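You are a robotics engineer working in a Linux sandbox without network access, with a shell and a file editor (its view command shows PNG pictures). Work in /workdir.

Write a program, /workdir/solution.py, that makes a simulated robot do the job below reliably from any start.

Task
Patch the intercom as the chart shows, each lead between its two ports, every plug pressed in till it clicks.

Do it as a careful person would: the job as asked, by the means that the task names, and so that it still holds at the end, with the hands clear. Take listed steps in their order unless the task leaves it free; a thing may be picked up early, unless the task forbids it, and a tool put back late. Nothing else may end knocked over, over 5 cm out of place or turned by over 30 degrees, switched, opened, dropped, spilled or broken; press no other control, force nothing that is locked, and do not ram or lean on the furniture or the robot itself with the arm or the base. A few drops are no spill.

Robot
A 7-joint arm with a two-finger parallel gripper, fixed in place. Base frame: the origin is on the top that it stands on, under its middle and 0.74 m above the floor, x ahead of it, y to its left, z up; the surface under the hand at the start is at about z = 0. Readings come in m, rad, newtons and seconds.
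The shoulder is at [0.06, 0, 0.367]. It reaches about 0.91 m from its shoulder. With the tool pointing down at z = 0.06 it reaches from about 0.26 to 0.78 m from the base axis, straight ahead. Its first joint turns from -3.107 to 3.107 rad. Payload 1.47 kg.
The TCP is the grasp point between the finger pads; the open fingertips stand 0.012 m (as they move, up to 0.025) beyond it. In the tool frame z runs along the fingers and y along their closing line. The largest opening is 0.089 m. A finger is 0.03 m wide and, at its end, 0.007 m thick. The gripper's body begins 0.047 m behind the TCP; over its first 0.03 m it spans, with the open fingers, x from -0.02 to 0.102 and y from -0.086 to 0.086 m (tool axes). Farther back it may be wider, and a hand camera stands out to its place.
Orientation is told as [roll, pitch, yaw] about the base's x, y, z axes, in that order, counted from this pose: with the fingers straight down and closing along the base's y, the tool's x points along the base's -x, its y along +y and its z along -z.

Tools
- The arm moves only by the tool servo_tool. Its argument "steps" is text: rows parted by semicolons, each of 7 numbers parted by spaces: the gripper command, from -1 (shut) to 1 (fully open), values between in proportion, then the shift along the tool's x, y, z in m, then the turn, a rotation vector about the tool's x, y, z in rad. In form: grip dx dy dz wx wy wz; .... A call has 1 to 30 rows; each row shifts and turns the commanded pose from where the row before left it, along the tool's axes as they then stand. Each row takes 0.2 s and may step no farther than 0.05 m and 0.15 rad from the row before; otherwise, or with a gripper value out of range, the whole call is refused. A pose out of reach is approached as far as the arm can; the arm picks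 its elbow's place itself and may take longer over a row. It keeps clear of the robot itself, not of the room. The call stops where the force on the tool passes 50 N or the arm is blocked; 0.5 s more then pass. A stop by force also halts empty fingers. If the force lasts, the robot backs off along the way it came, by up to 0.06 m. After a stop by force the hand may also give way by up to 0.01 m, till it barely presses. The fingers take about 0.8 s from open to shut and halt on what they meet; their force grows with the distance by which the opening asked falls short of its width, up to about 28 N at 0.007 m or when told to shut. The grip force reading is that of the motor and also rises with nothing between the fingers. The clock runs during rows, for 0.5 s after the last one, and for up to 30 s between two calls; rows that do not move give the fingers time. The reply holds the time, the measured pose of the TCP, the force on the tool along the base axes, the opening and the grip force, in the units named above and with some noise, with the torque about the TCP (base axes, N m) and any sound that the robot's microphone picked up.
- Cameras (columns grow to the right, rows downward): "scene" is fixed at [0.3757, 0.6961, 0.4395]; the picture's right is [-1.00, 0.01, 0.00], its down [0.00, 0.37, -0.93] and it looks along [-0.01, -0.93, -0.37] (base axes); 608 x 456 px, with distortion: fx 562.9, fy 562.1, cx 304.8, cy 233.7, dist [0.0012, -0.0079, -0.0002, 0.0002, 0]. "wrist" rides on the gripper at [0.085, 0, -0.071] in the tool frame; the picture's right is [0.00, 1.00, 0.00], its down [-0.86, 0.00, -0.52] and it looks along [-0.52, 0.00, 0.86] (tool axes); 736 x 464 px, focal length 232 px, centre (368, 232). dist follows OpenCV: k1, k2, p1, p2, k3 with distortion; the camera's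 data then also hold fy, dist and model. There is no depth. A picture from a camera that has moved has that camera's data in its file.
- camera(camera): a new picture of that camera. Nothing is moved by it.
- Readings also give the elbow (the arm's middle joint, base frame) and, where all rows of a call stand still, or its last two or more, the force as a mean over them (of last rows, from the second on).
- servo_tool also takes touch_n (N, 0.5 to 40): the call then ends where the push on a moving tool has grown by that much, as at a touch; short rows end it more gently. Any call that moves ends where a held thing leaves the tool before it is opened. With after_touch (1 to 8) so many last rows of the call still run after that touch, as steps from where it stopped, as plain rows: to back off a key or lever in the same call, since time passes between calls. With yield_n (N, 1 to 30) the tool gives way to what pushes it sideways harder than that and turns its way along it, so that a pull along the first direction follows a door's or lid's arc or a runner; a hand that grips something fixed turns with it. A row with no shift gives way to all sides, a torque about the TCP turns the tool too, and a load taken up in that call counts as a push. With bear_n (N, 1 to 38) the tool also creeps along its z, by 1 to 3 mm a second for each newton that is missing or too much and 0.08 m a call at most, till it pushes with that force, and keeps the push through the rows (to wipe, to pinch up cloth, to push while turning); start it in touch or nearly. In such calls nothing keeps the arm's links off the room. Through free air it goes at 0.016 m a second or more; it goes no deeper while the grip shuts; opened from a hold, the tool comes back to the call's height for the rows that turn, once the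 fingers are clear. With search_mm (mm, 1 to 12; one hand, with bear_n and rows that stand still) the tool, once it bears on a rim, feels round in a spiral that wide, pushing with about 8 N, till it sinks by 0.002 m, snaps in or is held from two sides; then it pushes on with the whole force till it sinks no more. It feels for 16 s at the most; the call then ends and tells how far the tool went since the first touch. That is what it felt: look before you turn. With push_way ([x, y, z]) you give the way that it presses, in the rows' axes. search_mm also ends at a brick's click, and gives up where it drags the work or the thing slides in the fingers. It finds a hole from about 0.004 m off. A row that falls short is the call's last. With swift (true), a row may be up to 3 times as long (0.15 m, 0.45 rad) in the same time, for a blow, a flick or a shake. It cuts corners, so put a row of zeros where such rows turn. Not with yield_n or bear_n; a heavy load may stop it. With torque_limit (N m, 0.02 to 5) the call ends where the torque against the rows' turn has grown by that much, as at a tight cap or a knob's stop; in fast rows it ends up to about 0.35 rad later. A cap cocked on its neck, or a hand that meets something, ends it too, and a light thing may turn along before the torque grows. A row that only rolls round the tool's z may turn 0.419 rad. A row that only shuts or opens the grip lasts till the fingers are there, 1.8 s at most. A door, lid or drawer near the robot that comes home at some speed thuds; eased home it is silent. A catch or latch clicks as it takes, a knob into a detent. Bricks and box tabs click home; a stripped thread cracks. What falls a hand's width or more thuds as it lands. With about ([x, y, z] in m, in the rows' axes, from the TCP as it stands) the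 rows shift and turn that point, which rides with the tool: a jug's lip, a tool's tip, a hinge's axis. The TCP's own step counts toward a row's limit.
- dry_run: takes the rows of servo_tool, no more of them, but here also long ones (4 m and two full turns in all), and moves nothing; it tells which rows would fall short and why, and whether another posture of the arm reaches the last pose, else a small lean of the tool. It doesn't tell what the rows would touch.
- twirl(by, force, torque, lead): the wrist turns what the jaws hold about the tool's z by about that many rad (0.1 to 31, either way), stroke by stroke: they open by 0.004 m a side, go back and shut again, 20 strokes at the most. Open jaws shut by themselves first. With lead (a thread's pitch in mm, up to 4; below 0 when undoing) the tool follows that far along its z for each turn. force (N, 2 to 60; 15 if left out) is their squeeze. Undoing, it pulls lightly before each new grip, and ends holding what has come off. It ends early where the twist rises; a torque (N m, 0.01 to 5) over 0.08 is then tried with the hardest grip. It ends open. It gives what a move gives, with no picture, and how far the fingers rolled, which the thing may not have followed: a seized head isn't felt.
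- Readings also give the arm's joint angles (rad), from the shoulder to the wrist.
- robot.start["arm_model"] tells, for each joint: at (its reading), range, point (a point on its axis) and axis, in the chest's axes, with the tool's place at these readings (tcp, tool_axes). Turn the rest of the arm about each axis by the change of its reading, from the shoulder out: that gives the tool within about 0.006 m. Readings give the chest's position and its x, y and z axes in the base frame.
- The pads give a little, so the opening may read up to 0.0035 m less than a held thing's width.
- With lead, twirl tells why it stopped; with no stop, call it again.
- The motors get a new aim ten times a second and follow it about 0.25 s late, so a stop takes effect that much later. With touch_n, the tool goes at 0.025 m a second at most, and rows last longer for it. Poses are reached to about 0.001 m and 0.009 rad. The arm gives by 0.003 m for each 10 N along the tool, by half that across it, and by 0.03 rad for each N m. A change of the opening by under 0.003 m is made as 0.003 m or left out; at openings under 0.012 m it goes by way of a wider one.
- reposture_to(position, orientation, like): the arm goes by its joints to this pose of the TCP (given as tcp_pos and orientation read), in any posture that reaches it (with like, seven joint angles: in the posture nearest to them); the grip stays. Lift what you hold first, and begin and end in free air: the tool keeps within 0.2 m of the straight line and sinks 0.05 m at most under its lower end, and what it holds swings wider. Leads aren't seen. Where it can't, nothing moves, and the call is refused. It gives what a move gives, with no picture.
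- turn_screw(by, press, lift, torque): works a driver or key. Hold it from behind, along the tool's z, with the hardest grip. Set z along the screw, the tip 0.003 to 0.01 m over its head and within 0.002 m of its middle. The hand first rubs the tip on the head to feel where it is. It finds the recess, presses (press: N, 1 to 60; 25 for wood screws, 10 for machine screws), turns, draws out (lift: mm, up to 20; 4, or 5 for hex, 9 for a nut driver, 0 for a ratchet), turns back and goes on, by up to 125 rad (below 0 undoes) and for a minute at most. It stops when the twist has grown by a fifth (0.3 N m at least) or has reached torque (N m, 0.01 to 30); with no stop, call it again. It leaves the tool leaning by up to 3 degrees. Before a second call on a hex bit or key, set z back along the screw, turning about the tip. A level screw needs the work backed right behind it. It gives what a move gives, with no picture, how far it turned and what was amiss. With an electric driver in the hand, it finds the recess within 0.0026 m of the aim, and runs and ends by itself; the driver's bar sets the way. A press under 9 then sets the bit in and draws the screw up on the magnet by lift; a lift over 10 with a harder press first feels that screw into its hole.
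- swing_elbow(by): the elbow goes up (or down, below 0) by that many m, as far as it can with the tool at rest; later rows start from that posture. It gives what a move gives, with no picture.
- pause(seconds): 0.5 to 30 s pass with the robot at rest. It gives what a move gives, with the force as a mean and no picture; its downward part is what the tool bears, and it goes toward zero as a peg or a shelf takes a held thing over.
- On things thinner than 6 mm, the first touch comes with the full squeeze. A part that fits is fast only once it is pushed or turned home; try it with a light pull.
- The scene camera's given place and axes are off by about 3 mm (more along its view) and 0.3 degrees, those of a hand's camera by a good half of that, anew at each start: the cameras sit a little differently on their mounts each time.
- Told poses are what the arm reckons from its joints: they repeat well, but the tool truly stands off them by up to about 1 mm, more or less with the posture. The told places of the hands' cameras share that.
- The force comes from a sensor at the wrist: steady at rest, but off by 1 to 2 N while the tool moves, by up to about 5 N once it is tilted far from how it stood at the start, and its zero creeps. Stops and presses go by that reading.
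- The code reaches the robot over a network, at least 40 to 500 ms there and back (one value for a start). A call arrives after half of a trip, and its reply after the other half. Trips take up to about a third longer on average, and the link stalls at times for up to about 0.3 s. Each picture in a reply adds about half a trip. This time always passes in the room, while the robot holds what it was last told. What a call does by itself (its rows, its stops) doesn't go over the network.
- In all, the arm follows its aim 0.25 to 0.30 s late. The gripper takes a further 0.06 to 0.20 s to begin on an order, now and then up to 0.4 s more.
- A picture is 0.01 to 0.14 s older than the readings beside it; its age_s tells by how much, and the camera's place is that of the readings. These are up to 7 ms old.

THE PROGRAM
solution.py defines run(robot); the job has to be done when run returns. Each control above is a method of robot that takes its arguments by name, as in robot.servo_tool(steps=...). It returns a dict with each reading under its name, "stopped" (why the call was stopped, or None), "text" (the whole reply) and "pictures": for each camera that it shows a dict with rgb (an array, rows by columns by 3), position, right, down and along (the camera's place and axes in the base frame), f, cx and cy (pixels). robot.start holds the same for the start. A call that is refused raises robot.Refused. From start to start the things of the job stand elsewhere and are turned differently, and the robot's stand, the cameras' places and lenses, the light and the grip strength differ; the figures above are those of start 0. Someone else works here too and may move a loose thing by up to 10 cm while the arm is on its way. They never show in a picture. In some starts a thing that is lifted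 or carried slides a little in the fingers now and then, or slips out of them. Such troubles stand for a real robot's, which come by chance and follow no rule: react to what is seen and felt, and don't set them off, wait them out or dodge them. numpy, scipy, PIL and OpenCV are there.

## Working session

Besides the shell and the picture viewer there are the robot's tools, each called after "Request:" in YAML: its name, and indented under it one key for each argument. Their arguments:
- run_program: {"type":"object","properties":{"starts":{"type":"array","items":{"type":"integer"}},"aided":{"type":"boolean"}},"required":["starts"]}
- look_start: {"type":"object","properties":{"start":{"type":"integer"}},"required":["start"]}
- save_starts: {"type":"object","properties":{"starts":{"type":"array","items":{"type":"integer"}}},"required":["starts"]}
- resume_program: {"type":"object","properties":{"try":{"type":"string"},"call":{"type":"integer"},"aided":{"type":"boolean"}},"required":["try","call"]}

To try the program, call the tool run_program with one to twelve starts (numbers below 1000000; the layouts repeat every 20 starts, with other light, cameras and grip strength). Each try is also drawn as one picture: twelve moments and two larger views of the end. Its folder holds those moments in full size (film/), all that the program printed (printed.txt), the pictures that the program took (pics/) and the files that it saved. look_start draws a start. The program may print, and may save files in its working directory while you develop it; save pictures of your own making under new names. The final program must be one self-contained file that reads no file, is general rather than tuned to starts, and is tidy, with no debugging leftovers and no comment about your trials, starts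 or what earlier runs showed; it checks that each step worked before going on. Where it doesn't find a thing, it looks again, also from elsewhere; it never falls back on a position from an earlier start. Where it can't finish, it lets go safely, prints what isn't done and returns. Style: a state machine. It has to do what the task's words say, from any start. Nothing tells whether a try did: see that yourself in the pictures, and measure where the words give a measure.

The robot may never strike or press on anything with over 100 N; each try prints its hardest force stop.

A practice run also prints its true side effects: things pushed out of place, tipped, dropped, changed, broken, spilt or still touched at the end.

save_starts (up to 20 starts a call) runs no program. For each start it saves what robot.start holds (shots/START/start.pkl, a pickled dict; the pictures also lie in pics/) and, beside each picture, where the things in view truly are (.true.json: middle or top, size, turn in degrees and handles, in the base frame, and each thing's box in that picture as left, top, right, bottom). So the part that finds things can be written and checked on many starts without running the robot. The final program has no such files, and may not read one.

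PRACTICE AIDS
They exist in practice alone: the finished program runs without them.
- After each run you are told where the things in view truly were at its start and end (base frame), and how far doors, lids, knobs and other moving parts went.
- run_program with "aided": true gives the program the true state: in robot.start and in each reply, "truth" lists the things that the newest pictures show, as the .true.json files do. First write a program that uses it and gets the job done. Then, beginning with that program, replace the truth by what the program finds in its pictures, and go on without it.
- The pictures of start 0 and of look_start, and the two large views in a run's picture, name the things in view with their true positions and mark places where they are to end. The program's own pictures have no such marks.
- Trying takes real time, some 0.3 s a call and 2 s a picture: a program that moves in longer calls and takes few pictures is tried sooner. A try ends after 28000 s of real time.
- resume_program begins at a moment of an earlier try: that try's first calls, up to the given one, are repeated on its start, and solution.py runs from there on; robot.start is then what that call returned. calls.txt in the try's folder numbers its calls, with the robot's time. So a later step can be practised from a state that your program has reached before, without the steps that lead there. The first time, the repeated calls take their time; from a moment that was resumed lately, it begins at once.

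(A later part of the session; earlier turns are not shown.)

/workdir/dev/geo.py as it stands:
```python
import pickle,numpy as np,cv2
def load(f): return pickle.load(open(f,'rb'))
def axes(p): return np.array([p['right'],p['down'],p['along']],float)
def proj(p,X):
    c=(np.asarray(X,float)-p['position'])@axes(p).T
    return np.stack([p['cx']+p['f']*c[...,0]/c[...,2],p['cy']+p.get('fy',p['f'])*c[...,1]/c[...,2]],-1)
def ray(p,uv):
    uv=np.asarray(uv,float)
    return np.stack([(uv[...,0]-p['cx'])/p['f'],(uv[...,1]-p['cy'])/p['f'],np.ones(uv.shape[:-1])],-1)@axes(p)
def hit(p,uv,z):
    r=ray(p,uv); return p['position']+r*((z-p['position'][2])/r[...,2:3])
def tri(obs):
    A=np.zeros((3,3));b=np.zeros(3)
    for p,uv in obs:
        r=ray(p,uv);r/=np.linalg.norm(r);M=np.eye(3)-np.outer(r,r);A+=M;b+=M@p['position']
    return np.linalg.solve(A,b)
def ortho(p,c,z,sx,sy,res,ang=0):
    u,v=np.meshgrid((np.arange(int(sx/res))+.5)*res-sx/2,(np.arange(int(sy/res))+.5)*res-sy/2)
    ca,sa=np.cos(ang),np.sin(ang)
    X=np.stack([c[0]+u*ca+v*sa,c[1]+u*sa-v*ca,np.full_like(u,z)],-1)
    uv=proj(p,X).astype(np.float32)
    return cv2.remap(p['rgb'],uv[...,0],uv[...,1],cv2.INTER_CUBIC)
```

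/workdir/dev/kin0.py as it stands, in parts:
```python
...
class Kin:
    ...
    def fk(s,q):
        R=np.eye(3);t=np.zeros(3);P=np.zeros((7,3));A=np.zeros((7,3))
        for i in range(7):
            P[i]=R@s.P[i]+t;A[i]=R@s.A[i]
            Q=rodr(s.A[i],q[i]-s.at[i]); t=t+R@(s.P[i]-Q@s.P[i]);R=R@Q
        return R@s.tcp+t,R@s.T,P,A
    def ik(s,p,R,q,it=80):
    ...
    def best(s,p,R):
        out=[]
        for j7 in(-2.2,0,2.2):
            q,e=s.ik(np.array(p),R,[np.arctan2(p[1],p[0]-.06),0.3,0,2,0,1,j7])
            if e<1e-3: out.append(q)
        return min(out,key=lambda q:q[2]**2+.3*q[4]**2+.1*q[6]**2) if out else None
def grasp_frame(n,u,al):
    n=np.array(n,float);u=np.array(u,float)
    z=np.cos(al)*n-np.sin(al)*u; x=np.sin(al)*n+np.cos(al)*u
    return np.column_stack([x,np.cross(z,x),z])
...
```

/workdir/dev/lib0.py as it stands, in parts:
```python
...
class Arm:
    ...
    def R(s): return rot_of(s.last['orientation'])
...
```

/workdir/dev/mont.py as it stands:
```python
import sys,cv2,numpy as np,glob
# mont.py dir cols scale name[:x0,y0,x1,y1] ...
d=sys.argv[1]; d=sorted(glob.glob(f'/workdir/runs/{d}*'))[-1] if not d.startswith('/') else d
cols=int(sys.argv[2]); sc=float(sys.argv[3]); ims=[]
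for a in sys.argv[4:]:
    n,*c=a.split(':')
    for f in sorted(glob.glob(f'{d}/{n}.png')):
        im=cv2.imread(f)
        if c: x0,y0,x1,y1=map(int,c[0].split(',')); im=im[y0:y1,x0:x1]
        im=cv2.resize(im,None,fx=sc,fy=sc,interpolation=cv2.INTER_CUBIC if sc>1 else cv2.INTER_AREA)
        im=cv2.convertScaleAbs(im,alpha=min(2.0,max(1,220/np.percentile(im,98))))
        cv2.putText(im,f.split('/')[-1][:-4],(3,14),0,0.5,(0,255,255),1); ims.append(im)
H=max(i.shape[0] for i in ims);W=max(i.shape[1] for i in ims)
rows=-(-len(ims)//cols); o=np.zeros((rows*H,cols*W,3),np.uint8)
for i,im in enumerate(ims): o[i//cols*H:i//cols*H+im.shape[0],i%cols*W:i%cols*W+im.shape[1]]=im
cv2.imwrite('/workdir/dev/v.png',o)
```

View /workdir/dev/v.png

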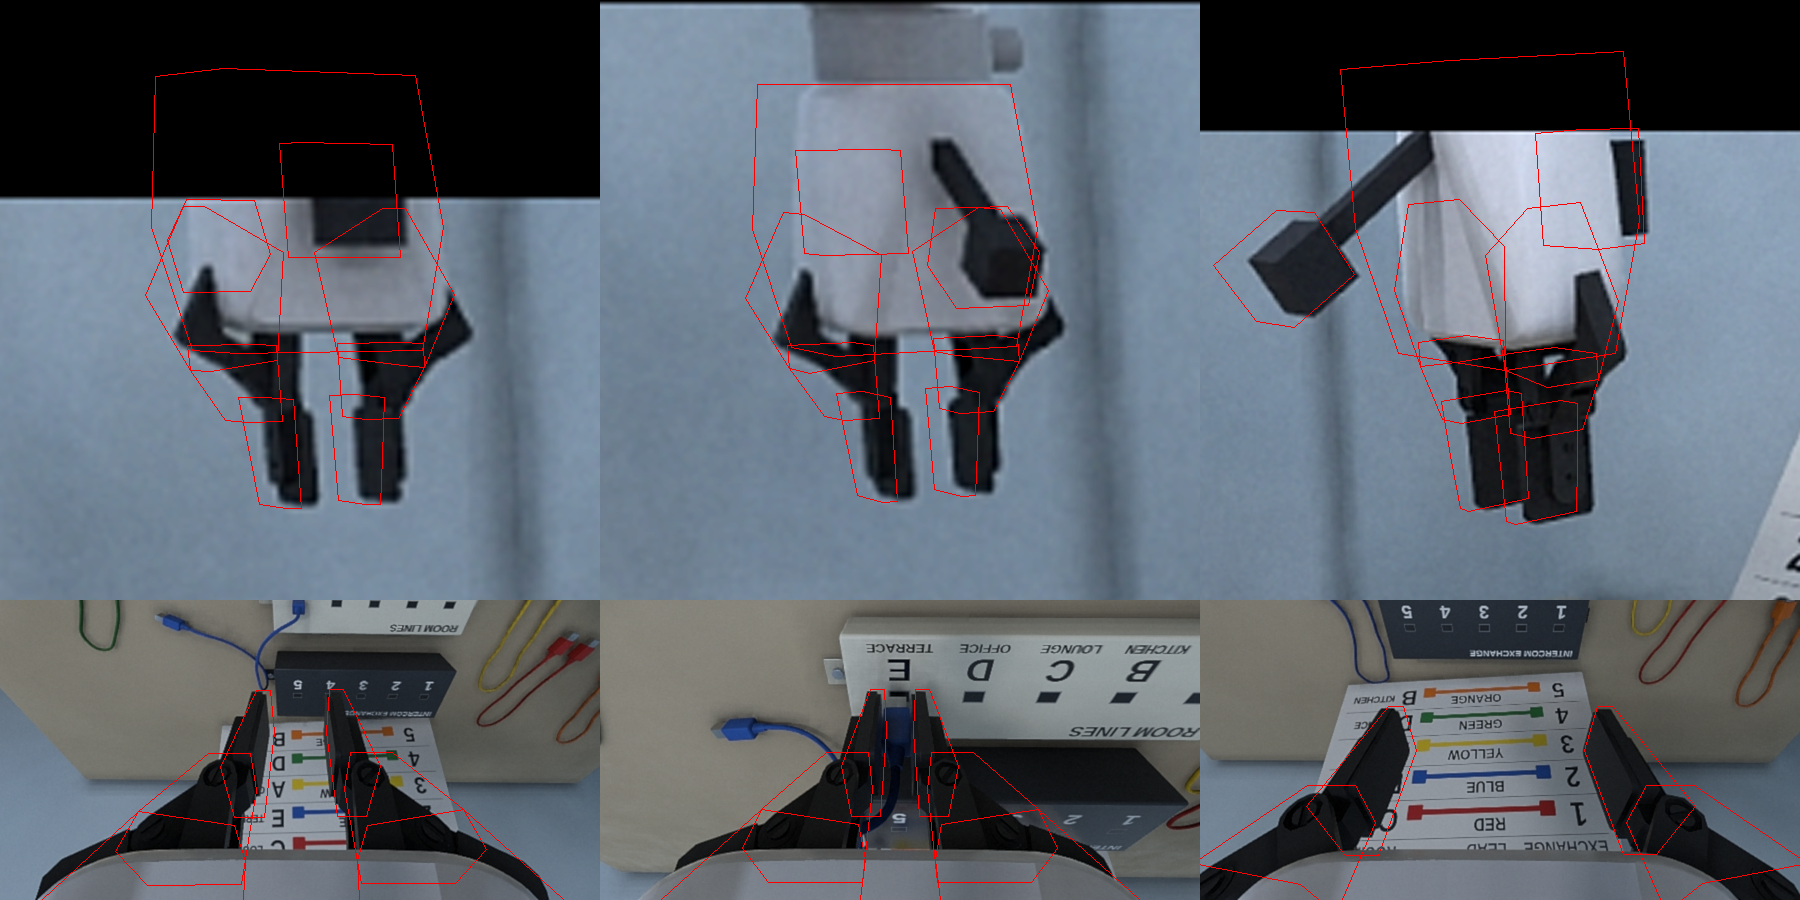

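```bash
cd /workdir
cd dev; cat > col.py <<'E'
import cv2,numpy as np
from geo import *
np.set_printoptions(precision=2,suppress=True,linewidth=200)
for s in (0,1,2,3,4,5,8,9,10,13,17,19):
    d={};tab=[];ch=None
    for i in range(4):
        p=load(f'../runs/011_start{s}/o{i}.pkl')
        for t in p['truth']:
            if 'chart' in t['name']: ch=t
            if 'plug' not in t['name']: continue
            y=np.radians(t['yaw']-90); c=np.array(t['centre'])-0.002*np.array([np.cos(y),np.sin(y),0])
            u,v=proj(p,c).round().astype(int)
            if 2<v<255 and 2<u<733: d.setdefault(t['name'][:3],[]).append(p['rgb'][v-1:v+2,u-1:u+2].mean((0,1)))
        im=p['rgb'].astype(float); 
        tab.append(np.median(im[385+40:460,300:440].reshape(-1,3),0))
    def hs(c):
        h=cv2.cvtColor(np.float32(c)[None,None]/255,cv2.COLOR_RGB2HSV)[0,0]; return f'{h[0]:3.0f}/{h[1]:.2f}/{h[2]*255:3.0f}'
    print(s,p['f'],' '.join(k+':'+hs(np.median(v,0)) for k,v in sorted(d.items())),'hand',hs(np.mean(tab,0)))
    print('    ',{k:v for k,v in ch.items() if k not in('box','name')})
print({k:v for k,v in p.items() if k not in('rgb','truth','read')})
E
python3 col.py
```

```text
0 232.1 blu:220/0.63/109 ora: 25/0.77/111 yel: 52/0.73/111 hand 193/0.15/121
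     {'centre': [0.5, -0.3, 0.133], 'size': [0.42, 0.193, 0.265], 'yaw': -135.0, 'tilt': 0, 'foot_top_z': [0.0, 0.265]}
1 232.1 ora: 22/0.77/176 red:360/0.68/145 yel: 47/0.76/144 hand 217/0.08/149
     {'centre': [0.567, 0.161, 0.133], 'size': [0.42, 0.193, 0.265], 'yaw': -92.0, 'tilt': 0, 'foot_top_z': [0.0, 0.265]}
2 232.1 gre:140/0.46/ 96 ora: 24/0.75/124 red:358/0.64/111 hand 205/0.19/120
     {'centre': [0.46, -0.382, 0.133], 'size': [0.42, 0.193, 0.265], 'yaw': -134.0, 'tilt': 0, 'foot_top_z': [0.0, 0.265]}
3 232.1 blu:221/0.79/117 gre:149/0.60/ 75 ora: 27/0.61/ 78 hand 206/0.35/130
     {'centre': [0.606, -0.25, 0.133], 'size': [0.42, 0.193, 0.265], 'yaw': -95.0, 'tilt': 0, 'foot_top_z': [0.0, 0.265]}
4 232.1 blu:221/0.71/132 gre:143/0.50/100 ora: 24/0.71/117 hand 211/0.22/139
     {'centre': [0.602, -0.238, 0.133], 'size': [0.42, 0.193, 0.265], 'yaw': -86.0, 'tilt': 0, 'foot_top_z': [0.0, 0.265]}
5 232.1 gre:140/0.46/ 73 ora: 24/0.75/112 red:358/0.68/ 82 yel: 52/0.71/118 hand 208/0.19/118
     {'centre': [0.6, 0.06, 0.133], 'size': [0.42, 0.193, 0.265], 'yaw': -92.0, 'tilt': 0, 'foot_top_z': [0.0, 0.265]}
8 232.1 blu:220/0.69/160 gre:135/0.52/117 hand 206/0.12/181
     {'centre': [0.644, 0.148, 0.133], 'size': [0.42, 0.193, 0.265], 'yaw': -48.0, 'tilt': 0, 'foot_top_z': [0.0, 0.265]}
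9 232.1 blu:220/0.72/142 gre:135/0.50/109 ora: 24/0.72/130 hand 201/0.16/148
     {'centre': [0.521, -0.177, 0.133], 'size': [0.42, 0.193, 0.265], 'yaw': -80.0, 'tilt': 0, 'foot_top_z': [0.0, 0.265]}
10 232.1 blu:220/0.63/140 ora: 25/0.75/145 hand 198/0.16/148
     {'centre': [0.549, -0.124, 0.133], 'size': [0.42, 0.193, 0.265], 'yaw': -88.0, 'tilt': 0, 'foot_top_z': [0.0, 0.265]}
13 232.1 blu:221/0.66/116 gre:136/0.46/ 92 hand 204/0.13/121
     {'centre': [0.482, -0.283, 0.133], 'size': [0.42, 0.193, 0.265], 'yaw': -93.0, 'tilt': 0, 'foot_top_z': [0.0, 0.265]}
17 232.1 gre:140/0.54/ 81 ora: 23/0.75/114 red:354/0.59/ 82 yel: 51/0.70/103 hand 214/0.22/130
     {'centre': [0.525, 0.082, 0.133], 'size': [0.42, 0.193, 0.265], 'yaw': -85.0, 'tilt': 0, 'foot_top_z': [0.0, 0.265]}
19 232.1 blu:221/0.68/134 gre:132/0.54/ 87 hand 211/0.12/166
     {'centre': [0.694, 0.103, 0.133], 'size': [0.42, 0.193, 0.265], 'yaw': -47.0, 'tilt': 0, 'foot_top_z': [0.0, 0.265]}
{'position': array([ 0.24, -0.42,  0.46]), 'right': array([-0.91, -0.41, -0.  ]), 'down': array([-0.4 ,  0.9 ,  0.19]), 'along': array([-0.08,  0.17, -0.98]), 'f': 232.1, 'cx': 368.0, 'cy': 232.0, 'age_s': 0.037}
```

```bash
mkdir -p /workdir/src; cd /workdir/src; cat > a_geometry.py <<'E'
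"""Patches the intercom as its chart shows.

The wrist camera finds the two port boxes and reads the chart. Each plug is then located from
several views, gripped at a slant, stood upright in the fingers against a wall of a box, and pressed
into its port till it clicks. Lengths are in metres, angles in radians.
"""
import itertools

import cv2
import numpy as np
from scipy import ndimage
from scipy.optimize import least_squares, linear_sum_assignment
from scipy.spatial.transform import Rotation

UP = np.array([0.0, 0.0, 1.0])
TOOL_AT_ZERO = np.diag([-1.0, 1.0, -1.0])


# ---------------------------------------------------------------------------------------- geometry

def unit(v):
    v = np.asarray(v, float)
    return v / np.maximum(np.linalg.norm(v, axis=-1, keepdims=True), 1e-12)


def turn(vector):
    return Rotation.from_rotvec(vector).as_matrix()


def turn_between(a, b):
    """Rotation vector, in the axes of a, that takes the orientation a to b."""
    return Rotation.from_matrix(a.T @ b).as_rotvec()


def heading(angle):
    return np.array([np.cos(angle), np.sin(angle), 0.0])


def bearing(v):
    return float(np.arctan2(v[1], v[0]))


def wrap(angle):
    return (angle + np.pi) % (2 * np.pi) - np.pi


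def grid(*axes):
    return np.array(list(itertools.product(*axes)), float)


def tool_axes(nose, back, slant):
    """Tool orientation whose fingers stand `slant` off a plug's nose, the camera on the side `back`."""
    z = np.cos(slant) * nose - np.sin(slant) * back
    x = np.sin(slant) * nose + np.cos(slant) * back
    return np.column_stack([x, np.cross(z, x), z])


def pointing_down(yaw, lean=0.0):
    """Fingers down and the camera toward `yaw`; a lean above zero lowers the camera."""
    return tool_axes(-UP, heading(yaw), lean)


class Block:
    """A cuboid: its middle, its axes as columns and its half sizes."""

    def __init__(self, middle, axes, half):
        self.middle, self.axes, self.half = np.asarray(middle, float), axes, np.asarray(half, float)

    def point(self, local):
        return self.middle + np.asarray(local, float) @ self.axes.T

    def local(self, points):
        return (points - self.middle) @ self.axes

    def corners(self):
        return self.point(grid(*[(-h, h) for h in self.half]))

    def distance(self, points):
        beyond = np.abs(self.local(points)) - self.half
        return np.linalg.norm(np.maximum(beyond, 0), axis=-1) + np.minimum(beyond.max(-1), 0)

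    def entry(self, origin, rays):
        """How far along each ray it enters the block; infinite where it misses."""
        start, way = self.local(origin), rays @ self.axes
        way = np.where(np.abs(way) < 1e-9, 1e-9, way)
        a, b = (-self.half - start) / way, (self.half - start) / way
        near, far = np.minimum(a, b).max(-1), np.maximum(a, b).min(-1)
        return np.where((near < far) & (near > 0), near, np.inf)


def best_of(score, guesses, spread, rounds=8, count=300, shrink=0.65):
    """Raises score(rows of parameters) by ever narrower random search from the best guesses."""
    random = np.random.default_rng(0)
    guesses = np.atleast_2d(np.asarray(guesses, float))
    values, spread = score(guesses), np.asarray(spread, float)
    for _ in range(rounds):
        elite = np.argsort(-values)[:max(1, count // 25)]
        trials = guesses[random.choice(elite, count)] + spread * random.normal(size=(count, len(spread)))
        guesses = np.vstack([guesses[elite], trials])
        values = np.concatenate([values[elite], score(trials)])
        spread = spread * shrink
    return guesses[np.argmax(values)], float(values.max())


E
cat > b_hand.py <<'E'
# ------------------------------------------------------------------------------------ hand and arm

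FULL_OPENING = 0.089
FINGER_HALF_WIDTH = 0.015
FINGER_REACH = 0.025


def hand_parts(opening):
    """The hand as convex pieces in the tool frame: six of the fingers, then body, cap and camera."""
    inner = opening / 2
    joint_y = inner + 0.026
    joint_z = np.sqrt(0.055 ** 2 - (joint_y - 0.035) ** 2) - 0.091
    tip = joint_z + 0.061

    def prism(outline):
        return np.array([[side * x, y, z] for x, y, z in outline for side in (-1, 1)])

    finger = [
        prism([(.015, inner, tip), (.015, inner + .007, tip), (.016, inner + .009, tip - .02),
               (.016, inner + .012, tip - .045), (.016, inner, tip - .045)]),
        prism([(.012, inner + .004, tip - .036), (.012, inner + .018, tip - .036), (.01, joint_y + .008, joint_z + .004),
               (.01, joint_y + .008, joint_z - .006), (.012, inner + .004, joint_z - .006)]),
        prism([(.01, joint_y + .008, joint_z + .004), (.008, joint_y + .02, joint_z - .012), (.008, .048, -.085),
               (.012, .012, -.08), (.012, inner + .004, joint_z)])]
    body = np.array([[sx * x, sy * y, z] for x, y, z in [(.024, .044, -.045), (.032, .046, -.09), (.036, .036, -.15)]
                     for sx in (-1, 1) for sy in (-1, 1)])
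    cap = grid((-.059, -.036), (-.02, .02), (-.078, -.122))
    camera = np.array([[x, y, z] for x, z in [(.099, -.063), (.113, -.085), (.085, -.102), (.072, -.079)]
                       for y in (-.016, .016)])
    return finger + [part * [1, -1, 1] for part in finger] + [body, cap, camera]


E
cat > c_view.py <<'E'
# ---------------------------------------------------------------------------------------- pictures

class View:
    """One picture of the wrist camera."""

    def __init__(self, picture, tcp, axes, opening):
        self.rgb = np.asarray(picture["rgb"])[..., :3].astype(np.float32)
        self.grey = self.rgb.mean(-1)
        self.f, self.centre = picture["f"], np.array([picture["cx"], picture["cy"]])
        self.told_position = np.array(picture["position"], float)
        self.told_axes = Rotation.from_matrix(np.array([picture[k] for k in ("right", "down", "along")]).T).as_matrix()
        self.tcp, self.tool = tcp, axes
        self.remount(np.zeros(6))
        covered = np.zeros(self.grey.shape, np.uint8)
        for part in hand_parts(opening)[:7]:
            pixels, depth = self.project(tcp + part @ axes.T)
            pixels = pixels[depth > 0.008]
            cv2.fillConvexPoly(covered, cv2.convexHull(np.clip(pixels, -4000, 4000).astype(np.int32)), 1)
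        self.hand = covered
        self.clear = 1 - cv2.dilate(covered, np.ones((13, 13), np.uint8)).astype(np.float32)

    def remount(self, mount):
        """Corrects the told pose by the camera's shift and turn on its mount."""
        self.position = self.told_position + self.told_axes @ mount[:3]
        self.axes = self.told_axes @ turn(mount[3:])

    def project(self, points):
        local = (points - self.position) @ self.axes
        depth = local[..., 2]
        return self.centre + self.f * local[..., :2] / np.maximum(depth, 1e-3)[..., None], depth

    def rays(self, pixels):
        plane = (np.asarray(pixels, float) - self.centre) / self.f
        return np.concatenate([plane, np.ones_like(plane[..., :1])], -1) @ self.axes.T

    def sample(self, image, points):
        """Values of an image at an array (rows, columns, 3) of points; zero outside of it."""
        pixels = np.clip(self.project(points)[0], -10, 5000).astype(np.float32)
        return cv2.remap(image, pixels, None, cv2.INTER_LINEAR)

    def flatten(self, image, corner, column_step, row_step, size):
        """The image as it lies on a plane: pixel (column, row) is at corner plus so many steps."""
        lens = np.array([[self.f, 0, self.centre[0]], [0, self.f, self.centre[1]], [0, 0, 1]])
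        mapping = lens @ self.axes.T @ np.column_stack([column_step, row_step, corner - self.position])
        flat = cv2.warpPerspective(image, mapping, size, flags=cv2.INTER_LINEAR | cv2.WARP_INVERSE_MAP)
        flat[mapping[2, 0] * np.arange(size[0]) + mapping[2, 1] * np.arange(size[1])[:, None] + mapping[2, 2] < 0.01] = 0
        return flat


E
cat > ../dev/t_box.py <<'E'
import sys,pickle,time
exec(''.join(open(f'/workdir/src/{n}.py').read() for n in('a_geometry','b_hand','c_view')))
def loadv(f):
    p=pickle.load(open(f,'rb')); r=p['read']
    v=View(p,np.array(r['tcp_pos']),Rotation.from_euler('xyz',r['orientation']).as_matrix()@TOOL_AT_ZERO,r['gripper_width']); v.truth=p['truth']; return v
ROW_GAP=0.1395
def find_boxes(views):
    cell,size=0.004,(400,400); corner=np.array([-0.7,-0.8,0.]); corner[0]=-0.5
    def mosaic(z):
        args=(corner+z*UP,cell*heading(0),cell*heading(np.pi/2),size)
        seen=np.array([v.flatten(v.clear,*args)>0.99 for v in views])
        level=np.array([np.log(v.flatten(v.grey,*args)+8) for v in views])
        mean=(level*seen).sum(0)/np.maximum(seen.sum(0),1)
        return np.where(seen.any(0),mean,np.median(level[seen])).astype(np.float32)
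    low,high=mosaic(0.03),mosaic(0.055)
    k=np.arange(-50,51)*cell; x,y=np.meshgrid(k,k); best=(-9,)
    for yaw in np.radians(np.arange(-100,101,2.5)):
        d=x*np.cos(yaw)+y*np.sin(yaw); a=-x*np.sin(yaw)+y*np.cos(yaw)
        def mean(img,d0,d1,a0,a1):
            m=((d>d0)&(d<d1)&(a>a0)&(a<a1)).astype(np.float32); return cv2.filter2D(img,-1,m/m.sum())
        room=mean(low,-.045,.045,-.135,.135)
        sides=[mean(low,.03,.045,-.135,.135)-mean(low,.045,.06,-.135,.135),mean(low,-.045,-.03,-.135,.135)-mean(low,-.06,-.045,-.135,.135),
               mean(low,-.045,.045,.12,.135)-mean(low,-.045,.045,.135,.15),mean(low,-.045,.045,-.135,-.12)-mean(low,-.045,.045,-.15,-.135)]
        dark=room-mean(high,ROW_GAP-.045,ROW_GAP+.045,-.13,.13)
        s=sum(np.clip(c,-1,0.35) for c in sides)+np.minimum(dark,1.2)
        r,c=np.unravel_index(np.argmax(s),s.shape)
        if s[r,c]>best[0]: best=(s[r,c],corner[0]+c*cell,corner[1]+r*cell,yaw)
    return best
if __name__=='__main__':
  ims=[]
  for s in (0,1,2,3,4,5,8,9,10,13,17,19):
    V=[loadv(f'/workdir/runs/011_start{s}/o{i}.pkl') for i in range(4)]
    t=time.time(); sc,x,y,yaw=find_boxes(V); print(s,np.round([sc,x,y,np.degrees(yaw),time.time()-t],3))
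    d=heading(yaw); a=heading(yaw+np.pi/2); c=np.array([x,y,0.03])
    v=max(V,key=lambda v:v.sample(v.clear,(c+grid(np.linspace(-.04,.04,5),np.linspace(-.13,.13,9),[0])@np.array([d,a,UP]))[None]).sum())
    im=v.flatten(v.rgb,c+0.16*a+0.07*d,-0.001*a,-0.001*d,(320,140)); im=cv2.convertScaleAbs(im,alpha=240/np.percentile(im,95))
    cv2.rectangle(im,(25,25),(295,115),(255,0,0))
    for i in range(5): cv2.circle(im,(60+50*i,70),2,(255,0,0),-1)
    ims.append(im)
  cv2.imwrite('/workdir/dev/v.png',np.vstack([np.hstack(ims[i:i+4]) for i in(0,4,8)])[...,::-1])
E
cd ../dev; python3 t_box.py
```

```text
0 [  2.43    0.208  -0.14  -45.      5.821]
1 [2.295 0.248 0.256 0.    5.367]
2 [  2.28    0.284  -0.076 -45.      6.503]
3 [ 2.451  0.252 -0.152  0.     8.61 ]
4 [ 2.4    0.252 -0.2    0.     8.558]
5 [2.159 0.248 0.152 2.5   7.333]
8 [ 2.417  0.424 -0.068 45.     8.005]
9 [ 2.158  0.2   -0.104  0.     8.086]
10 [ 2.359  0.248 -0.052  0.     8.183]
13 [ 2.127  0.152 -0.3    0.     7.754]
17 [  1.956   0.     -0.488 -95.      9.828]
19 [ 2.406  0.424 -0.072 45.     9.439]
```

View /workdir/dev/v.png

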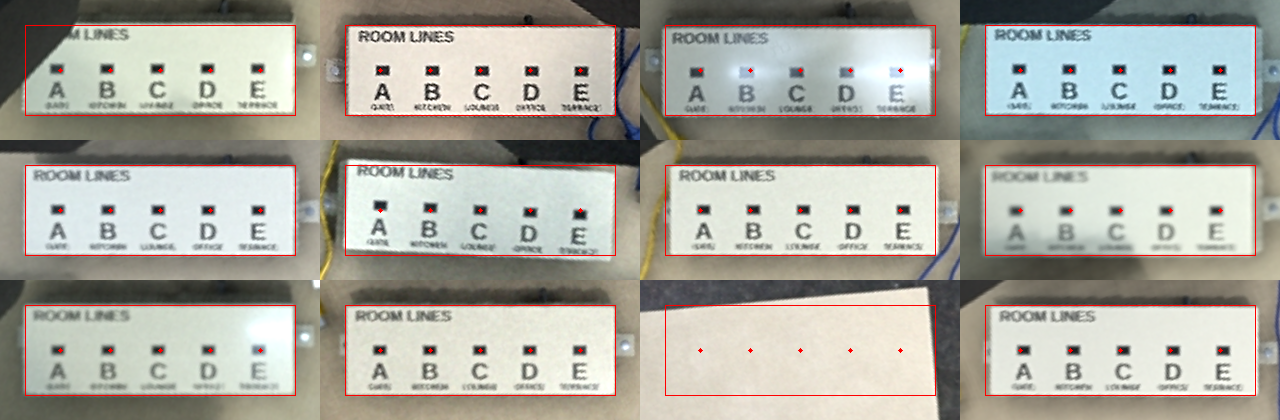

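```bash
cd /workdir/dev; cat > t_ik.py <<'E'
exec(open('lib0.py').read()+open('kin0.py').read())
np.set_printoptions(precision=2,suppress=True,linewidth=200)
st=pickle.load(open('../shots/9/start.pkl','rb')); k=Kin(st)
print(k.lim.T); print(k.at); print(k.P); 
for P in([0.2,-0.004,0.03],[0.2,-0.054,0.03],[0.2,-0.104,0.03],[0.25,0,0.03]):
  for lean in(0,10,20,30):
    al=np.radians(lean); R=grasp_frame([0,0,-1],[1,0,0],al)
    tip=np.array([-0.010,0,0.017])+0.033*np.array([np.sin(al),0,np.cos(al)])-0.003*np.array([np.cos(al),0,-np.sin(al)])
    p=np.array(P)-[0,0,0.0125]-R@tip
    q,e=k.ik(p,R,[0,0.3,0,2,0,1,0]); print(P,lean,p.round(3),q,round(e,4),k.fk(q)[2][3:6].round(2).tolist())
E
python3 t_ik.py; python3 - <<'E'
import json,glob
import numpy as np
for s in range(20):
    for f in glob.glob(f'/workdir/shots/{s}/pics/*scene*.true.json'):
        T=json.load(open(f))['things']; c=[t for t in T if 'chart' in t['name']]
        print(s,[(t['centre'],t['yaw']) for t in c],json.load(open(f.replace('.true','')))['position'])
E
```

```text
[[-3.05 -2.02 -3.05 -0.05 -3.05 -1.66 -3.05]
 [ 3.05  2.06  3.05  3.16  3.05  3.11  3.05]]
[-1.55  0.83  1.89  2.19 -0.8   1.37 -2.46]
[[ 0.06  0.    0.37]
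 [ 0.06  0.    0.37]
 [ 0.06 -0.22  0.56]
 [ 0.11 -0.2   0.58]
 [ 0.42 -0.03  0.56]
 [ 0.42 -0.03  0.56]
 [ 0.48  0.02  0.46]]
[0.2, -0.004, 0.03] 0 [ 0.21 -0.    0.07] [-0.02 -0.47  0.    3.11  0.    0.22 -0.03] 0.1917 [[-0.03, 0.0, 0.65], [0.21, -0.0, 0.39], [0.21, -0.0, 0.39]]
[0.2, -0.004, 0.03] 10 [ 0.22 -0.    0.07] [-0.03 -0.06  0.    3.11 -0.02  0.21 -0.  ] 0.0394 [[0.1, -0.0, 0.66], [0.2, -0.0, 0.33], [0.2, -0.0, 0.33]]
[0.2, -0.004, 0.03] 20 [ 0.22 -0.    0.06] [-0.02  0.06 -0.    3.01 -0.02  0.42 -0.  ] 0.0 [[0.13, -0.0, 0.66], [0.23, -0.0, 0.32], [0.23, -0.0, 0.32]]
[0.2, -0.004, 0.03] 30 [ 0.22 -0.    0.06] [-0.01  0.19 -0.    2.85 -0.01  0.62 -0.  ] 0.0 [[0.17, -0.0, 0.64], [0.28, -0.0, 0.31], [0.28, -0.0, 0.31]]
[0.2, -0.054, 0.03] 0 [ 0.21 -0.05  0.07] [-0.34 -0.21 -0.    3.11 -0.    0.04 -0.34] 0.1374 [[0.05, 0.0, 0.66], [0.2, -0.05, 0.35], [0.2, -0.05, 0.35]]
[0.2, -0.054, 0.03] 10 [ 0.22 -0.05  0.07] [-0.39 -0.03  0.01  3.11 -0.31  0.21 -0.06] 0.0177 [[0.1, -0.02, 0.66], [0.19, -0.05, 0.32], [0.19, -0.05, 0.32]]
[0.2, -0.054, 0.03] 20 [ 0.22 -0.05  0.06] [-0.27  0.07 -0.01  2.99 -0.23  0.43 -0.06] 0.0 [[0.13, -0.02, 0.66], [0.23, -0.05, 0.32], [0.23, -0.05, 0.32]]
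[0.2, -0.054, 0.03] 30 [ 0.22 -0.05  0.06] [-0.2   0.2  -0.02  2.83 -0.18  0.63 -0.05] 0.0 [[0.17, -0.02, 0.64], [0.28, -0.05, 0.31], [0.28, -0.05, 0.31]]
[0.2, -0.104, 0.03] 0 [ 0.21 -0.1   0.07] [-0.65 -0.04  0.04  3.11 -0.05 -0.03 -0.57] 0.0686 [[0.09, -0.02, 0.66], [0.18, -0.08, 0.33], [0.18, -0.08, 0.33]]
[0.2, -0.104, 0.03] 10 [ 0.22 -0.1   0.07] [-0.62  0.02 -0.01  3.06 -0.48  0.22 -0.16] 0.0 [[0.11, -0.03, 0.66], [0.18, -0.09, 0.32], [0.18, -0.09, 0.32]]
[0.2, -0.104, 0.03] 20 [ 0.22 -0.1   0.06] [-0.47  0.1  -0.03  2.93 -0.38  0.44 -0.13] 0.0 [[0.13, -0.04, 0.65], [0.23, -0.09, 0.32], [0.23, -0.09, 0.32]]
[0.2, -0.104, 0.03] 30 [ 0.22 -0.1   0.06] [-0.37  0.22 -0.04  2.78 -0.33  0.64 -0.1 ] 0.0 [[0.17, -0.04, 0.64], [0.28, -0.1, 0.31], [0.28, -0.1, 0.31]]
[0.25, 0, 0.03] 0 [0.26 0.   0.07] [ 0.    0.02 -0.    3.11  0.   -0.02  0.  ] 0.0256 [[0.12, -0.0, 0.66], [0.2, 0.0, 0.32], [0.2, 0.0, 0.32]]
[0.25, 0, 0.03] 10 [0.27 0.   0.07] [0.   0.06 0.   3.   0.   0.26 0.  ] 0.0 [[0.13, -0.0, 0.66], [0.23, 0.0, 0.32], [0.23, 0.0, 0.32]]
[0.25, 0, 0.03] 20 [0.27 0.   0.06] [0.   0.15 0.   2.85 0.   0.49 0.  ] 0.0 [[0.16, -0.0, 0.65], [0.28, 0.0, 0.32], [0.28, 0.0, 0.32]]
[0.25, 0, 0.03] 30 [0.27 0.   0.06] [0.   0.27 0.   2.69 0.   0.7  0.  ] 0.0 [[0.19, -0.0, 0.63], [0.33, 0.0, 0.31], [0.33, 0.0, 0.31]]
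0 [([0.5, -0.3, 0.133], -135.0)] [0.3757, 0.6961, 0.4395]
1 [([0.567, 0.161, 0.133], -92.0)] [-0.2245, 1.0728, 1.0243]
2 [([0.46, -0.382, 0.133], -134.0)] [0.7004, 0.7142, 0.4305]
3 [([0.606, -0.25, 0.133], -95.0)] [-0.2325, -0.8497, 0.3207]
4 [([0.602, -0.238, 0.133], -86.0)] [-0.1607, -0.9526, 0.3768]
5 [] [0.0179, 0.7277, 0.887]
6 [] [-0.3328, 0.914, 0.4202]
7 [] [-0.2493, -0.838, 0.4324]
8 [([0.644, 0.148, 0.133], -48.0)] [0.4423, -0.8625, 0.414]
9 [([0.521, -0.177, 0.133], -80.0)] [0.0803, -0.887, 0.5265]
10 [] [0.1102, -0.8605, 0.3221]
11 [] [-0.0774, -0.959, 0.3932]
12 [([0.565, 0.112, 0.133], -97.0)] [0.0405, 0.874, 0.6759]
13 [] [-0.1995, -0.9221, 0.6637]
14 [([0.593, -0.115, 0.133], -89.0)] [0.0869, -0.9506, 0.3486]
15 [] [-0.3209, 0.8644, 0.4314]
16 [] [0.0654, 0.9946, 0.4269]
17 [([0.525, 0.082, 0.133], -85.0)] [-0.3582, 0.8231, 0.3246]
18 [([0.617, -0.208, 0.133], -92.0)] [0.023, -0.9267, 0.3466]
19 [([0.694, 0.103, 0.133], -47.0)] [0.5687, -0.8667, 0.4635]
```

```bash
cd /workdir/dev; cat > t_chart0.py <<'E'
from t_box import *
def rect(v,ch,off,lean,img=None,res=0.001):
    d=heading(np.radians(ch['yaw']+90)); a=heading(np.radians(ch['yaw']+180)); up=np.sin(lean)*d+np.cos(lean)*UP
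    foot=np.array([*ch['centre'][:2],0])-off*d
    return v.flatten(v.rgb if img is None else img,foot+0.23*a+0.32*up,-res*a,-res*up,(int(.46/res),int(.34/res)))
ims=[]
for s in(4,1,8):
    V=[loadv(f'/workdir/runs/011_start{s}/o{i}.pkl') for i in range(4)]
    ch=[t for v in V for t in v.truth if 'chart' in t['name']][0]
    best=[]
    for off in np.arange(0.085,0.105,0.001):
        for lean in np.arange(20,36,1.):
            I=[rect(v,ch,off,np.radians(lean),v.grey,.002)[20:-15,15:-15] for v in V]; M=[rect(v,ch,off,np.radians(lean),v.clear,.002)[20:-15,15:-15]>.99 for v in V]
            sc=0
            for i in range(3):
                m=M[i]&M[i+1]
                if m.sum()>3000: sc+=np.corrcoef(I[i][m],I[i+1][m])[0,1]
            best.append((sc,off,lean))
    b=max(best); print(s,b)
    for v in V[:3]:
        im=rect(v,ch,b[1],np.radians(b[2])); ims.append(cv2.convertScaleAbs(im,alpha=240/np.percentile(im,97)))
cv2.imwrite('v.png',np.vstack([np.hstack(ims[i:i+3]) for i in(0,3,6)])[...,::-1])
E
python3 t_chart0.py
```

```text
4 (np.float64(1.7953413187371623), np.float64(0.10300000000000002), np.float64(30.0))
1 (np.float64(1.0321501258883075), np.float64(0.09600000000000002), np.float64(30.0))
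8 (np.float64(2.2186396222114273), np.float64(0.09600000000000002), np.float64(30.0))
```

View /workdir/dev/v.png

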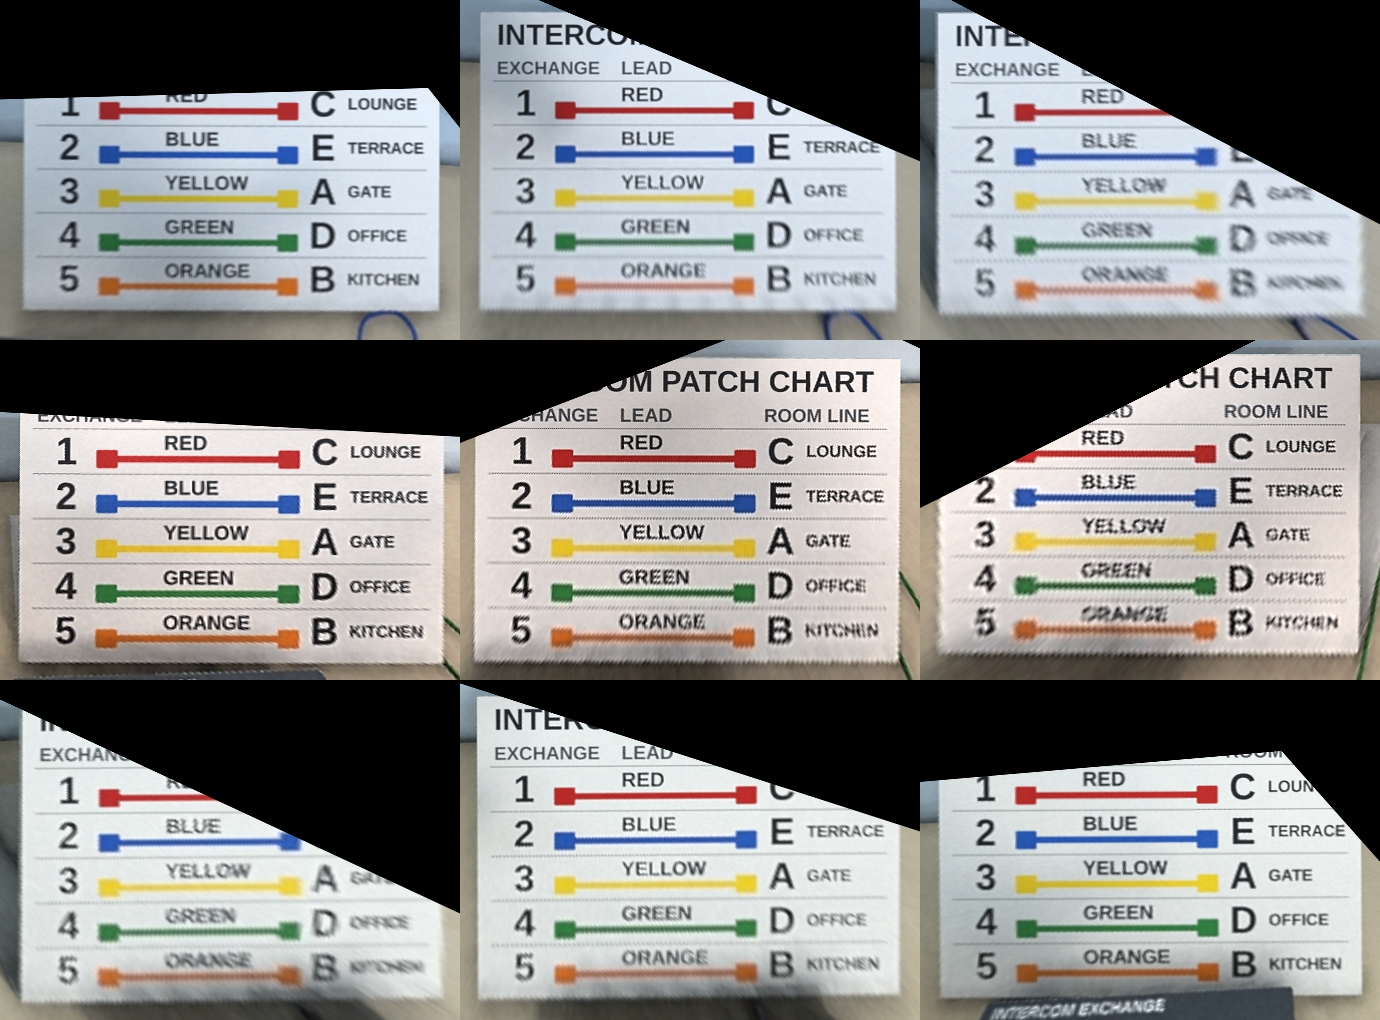

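```bash
cd /workdir/src; cat > d_site.py <<'E'
# -------------------------------------------------------------------------------- the two port boxes

ROW_SPACING = 0.14
PORT_OFFSETS = np.array([0.10, 0.05, 0.0, -0.05, -0.10])


class Box(Block):
    """A port box. Its x points away from the robot, its y along the row of ports to the left."""

    def __init__(self, pose, name):
        depth, self.height = {"room": (0.09, 0.030), "exchange": (0.10, 0.055)}[name]
        super().__init__([pose[0], pose[1], self.height / 2], turn(pose[2] * UP), [depth / 2, 0.135, self.height / 2])
        self.pose, self.name = np.array(pose, float), name
        self.ports = self.point([[0, y, self.height / 2] for y in PORT_OFFSETS])

    def lid(self, view, image, cell, reach):
        """The top as seen from above, far side up, `reach` (along x, y) either way from its middle."""
        size = tuple(2 * int(round(r / cell)) + 1 for r in reach[::-1])
        corner = self.point([reach[0], reach[1], self.height / 2])
        return view.flatten(image, corner, -cell * self.axes[:, 1], -cell * self.axes[:, 0], size)


def placed(poses, points):
    """Points given in a frame on the table, for each row (x, y, yaw) of poses of that frame."""
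    c, s = np.cos(poses[:, 2:3]), np.sin(poses[:, 2:3])
    x, y, z = np.asarray(points, float).T
    return np.stack([poses[:, :1] + c * x - s * y, poses[:, 1:2] + s * x + c * y, z + 0 * c], -1)


def find_boxes(views):
    """Rough poses of the pale and the dark box side by side, or None."""
    cell, size, corner = 0.008, (200, 225), np.array([-0.6, -0.9, 0.0])
    levels = [np.log(view.grey + 8) for view in views]

    def mosaic(z):
        plane = (corner + z * UP, cell * heading(0), cell * heading(np.pi / 2), size)
        seen = np.array([view.flatten(view.clear, *plane) > 0.99 for view in views])
        flat = np.array([view.flatten(cv2.blur(level, (3, 3)), *plane) for view, level in zip(views, levels)])
        mean = (flat * seen).sum(0) / np.maximum(seen.sum(0), 1)
        return np.where(seen.any(0), mean, np.median(flat[seen])).astype(np.float32)

    low, high = mosaic(0.03), mosaic(0.055)
    x, y = np.meshgrid(*[np.arange(-30, 31) * cell] * 2)
    yaws, outlines = np.radians(np.arange(-120, 121, 4)), []
    for yaw in yaws:
        deep, along = x * np.cos(yaw) + y * np.sin(yaw), y * np.cos(yaw) - x * np.sin(yaw)

        def mean(image, at_deep, half_deep, at_along, half_along):
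            kernel = (np.abs(deep - at_deep) < half_deep) & (np.abs(along - at_along) < half_along)
            return cv2.filter2D(image, -1, (kernel / kernel.sum()).astype(np.float32))

        edges = [mean(low, s * .037, .008, 0, .135) - mean(low, s * .053, .008, 0, .135) for s in (-1, 1)]
        edges += [mean(low, 0, .045, s * .127, .008) - mean(low, 0, .045, s * .143, .008) for s in (-1, 1)]
        darker = mean(low, 0, .045, 0, .135) - mean(high, ROW_SPACING, .045, 0, .13)
        outlines.append(np.minimum(edges, 0.2).sum(0) + 0.6 * np.minimum(darker, 1.0))
    outlines = np.array(outlines)
    peaks = np.argwhere(outlines == ndimage.maximum_filter(outlines, 7))
    peaks = peaks[np.argsort(-outlines[tuple(peaks.T)])[:12]]

    around = np.array([[0, 0], [.002, .003], [-.002, -.003], [.002, -.003], [-.002, .003],
                       [.009, 0], [-.008, 0], [0, .011], [0, -.011], [.008, .008], [.008, -.008]])
    spots = np.array([[dx, y + dy, 0.03] for y in PORT_OFFSETS for dx, dy in around])

    def holes(poses):
        points, total, count = placed(poses, spots), 0, 0
        for view, level in zip(views, levels):
            value = view.sample(level, points).reshape(len(poses), 5, -1)
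            seen = view.sample(view.clear, points).reshape(len(poses), 5, -1).min(-1) > 0.99
            contrast = (value[..., 5:].mean(-1) + value[..., 5:].min(-1)) / 2 - value[..., :5].mean(-1)
            total, count = total + seen * np.clip(contrast, 0, 1.2), count + seen
        return (total / np.maximum(count, 1)).mean(-1)

    fits = [best_of(holes, [corner[0] + col * cell, corner[1] + row * cell, yaws[k]], [.005, .005, .03], 6)
            for k, row, col in peaks]
    pose, contrast = max(fits, key=lambda fit: fit[1])
    if contrast < 0.2:
        return None
    return [Box(pose, "room"), Box(pose + ROW_SPACING * heading(pose[2]), "exchange")]


E
cat > ../dev/common.py <<'E'
import sys,pickle,time,glob,os
exec(''.join(open(f).read() for f in sorted(glob.glob('/workdir/src/[a-y]_*.py'))))
np.set_printoptions(precision=3,suppress=True,linewidth=200)
def loadv(f):
    p=pickle.load(open(f,'rb')); r=p['read']
    v=View(p,np.array(r['tcp_pos']),Rotation.from_euler('xyz',r['orientation']).as_matrix()@TOOL_AT_ZERO,r['gripper_width']); v.truth=p['truth']; return v
S12=(0,1,2,3,4,5,8,9,10,13,17,19)
E
cat > ../dev/t_box2.py <<'E'
from common import *
out={}
for s in S12:
    V=[loadv(f'/workdir/runs/011_start{s}/o{i}.pkl') for i in range(4)]
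    t=time.time(); B=find_boxes(V); room=B[0]; out[s]=room.pose
    def col(P): 
        c=[v.sample(v.rgb,P[None])[0][v.sample(v.clear,P[None])[0]>.99] for v in V]; return np.median(np.vstack(c),0)
    ch=[t for v in V for t in v.truth if 'chart' in t['name']][0]
    d=heading(np.radians(ch['yaw']+90)); a=heading(np.radians(ch['yaw']+180)); up=.5*d+.866*UP; foot=np.array([*ch['centre'][:2],0])-.096*d
    w=col(room.point(grid([.012,.02],np.linspace(-.12,.12,20),[.015]))); tb=col(room.point(grid([-.06,-.04,0,.05],[-.3,-.25,-.2,.2,.25,.3],[-.015])))
    cw=col(foot+grid(np.linspace(-.05,.1,10),np.linspace(.02,.2,20))@np.array([a,up]))
    print(s,room.pose,round(time.time()-t,1),'room',w.round(),'table/room',tb/w,'chart/room',cw/w/(cw/w)[1],'chart rel',room.local(foot)[:2],round(ch['yaw']+90-np.degrees(room.pose[2])))
pickle.dump(out,open('boxes.pkl','wb'))
E
cd ../dev; python3 t_box2.py
```

```text
0 [ 0.209 -0.14  -0.785] 3.3 room [135. 140. 128.] table/room [0.579 0.54  0.497] chart/room [1.002 1.    1.026] chart rel [0.222 0.092] 0
1 [ 0.25   0.256 -0.002] 3.2 room [172. 166. 156.] table/room [0.739 0.693 0.637] chart/room [1.009 1.    1.041] chart rel [ 0.222 -0.091] -2
2 [ 0.284 -0.072 -0.791] 3.2 room [137. 145. 140.] table/room [0.705 0.643 0.582] chart/room [1.028 1.    1.043] chart rel [ 0.248 -0.095] 1
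3 [ 0.251 -0.151 -0.005] 2.3 room [107. 129. 136.] table/room [0.62  0.557 0.494] chart/room [1.007 1.    1.035] chart rel [ 0.26  -0.089] -5
4 [ 0.25  -0.198 -0.006] 2.0 room [150. 157. 157.] table/room [0.68  0.636 0.571] chart/room [1.015 1.    1.04 ] chart rel [ 0.256 -0.045] 4
5 [0.25  0.153 0.006] 2.0 room [107. 113. 111.] table/room [0.819 0.756 0.701] chart/room [1.024 1.    1.041] chart rel [ 0.254 -0.091] -2
8 [ 0.425 -0.07   0.778] 3.0 room [189. 193. 184.] table/room [0.721 0.676 0.628] chart/room [1.013 1.    1.033] chart rel [0.213 0.006] -3
9 [ 0.2 -0.1  0. ] 1.9 room [175. 181. 171.] table/room [0.49  0.479 0.442] chart/room [1.024 1.    1.037] chart rel [ 0.227 -0.094] 10
10 [ 0.249 -0.049  0.001] 3.2 room [162. 169. 159.] table/room [0.517 0.509 0.45 ] chart/room [0.989 1.    1.025] chart rel [ 0.204 -0.078] 2
13 [ 0.152 -0.298  0.001] 2.5 room [144. 144. 136.] table/room [0.532 0.51  0.45 ] chart/room [1.003 1.    1.007] chart rel [0.235 0.02 ] -3Traceback (most recent call last):
  File "/workdir/dev/t_box2.py", line 5, in <module>
    t=time.time(); B=find_boxes(V); room=B[0]; out[s]=room.pose
                                         ~^^^
TypeError: 'NoneType' object is not subscriptable
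```

```bash
cd /workdir/dev; python3 mont.py /workdir/runs/011_start17 2 1.0 'o*'
```

```text
(no output)
```

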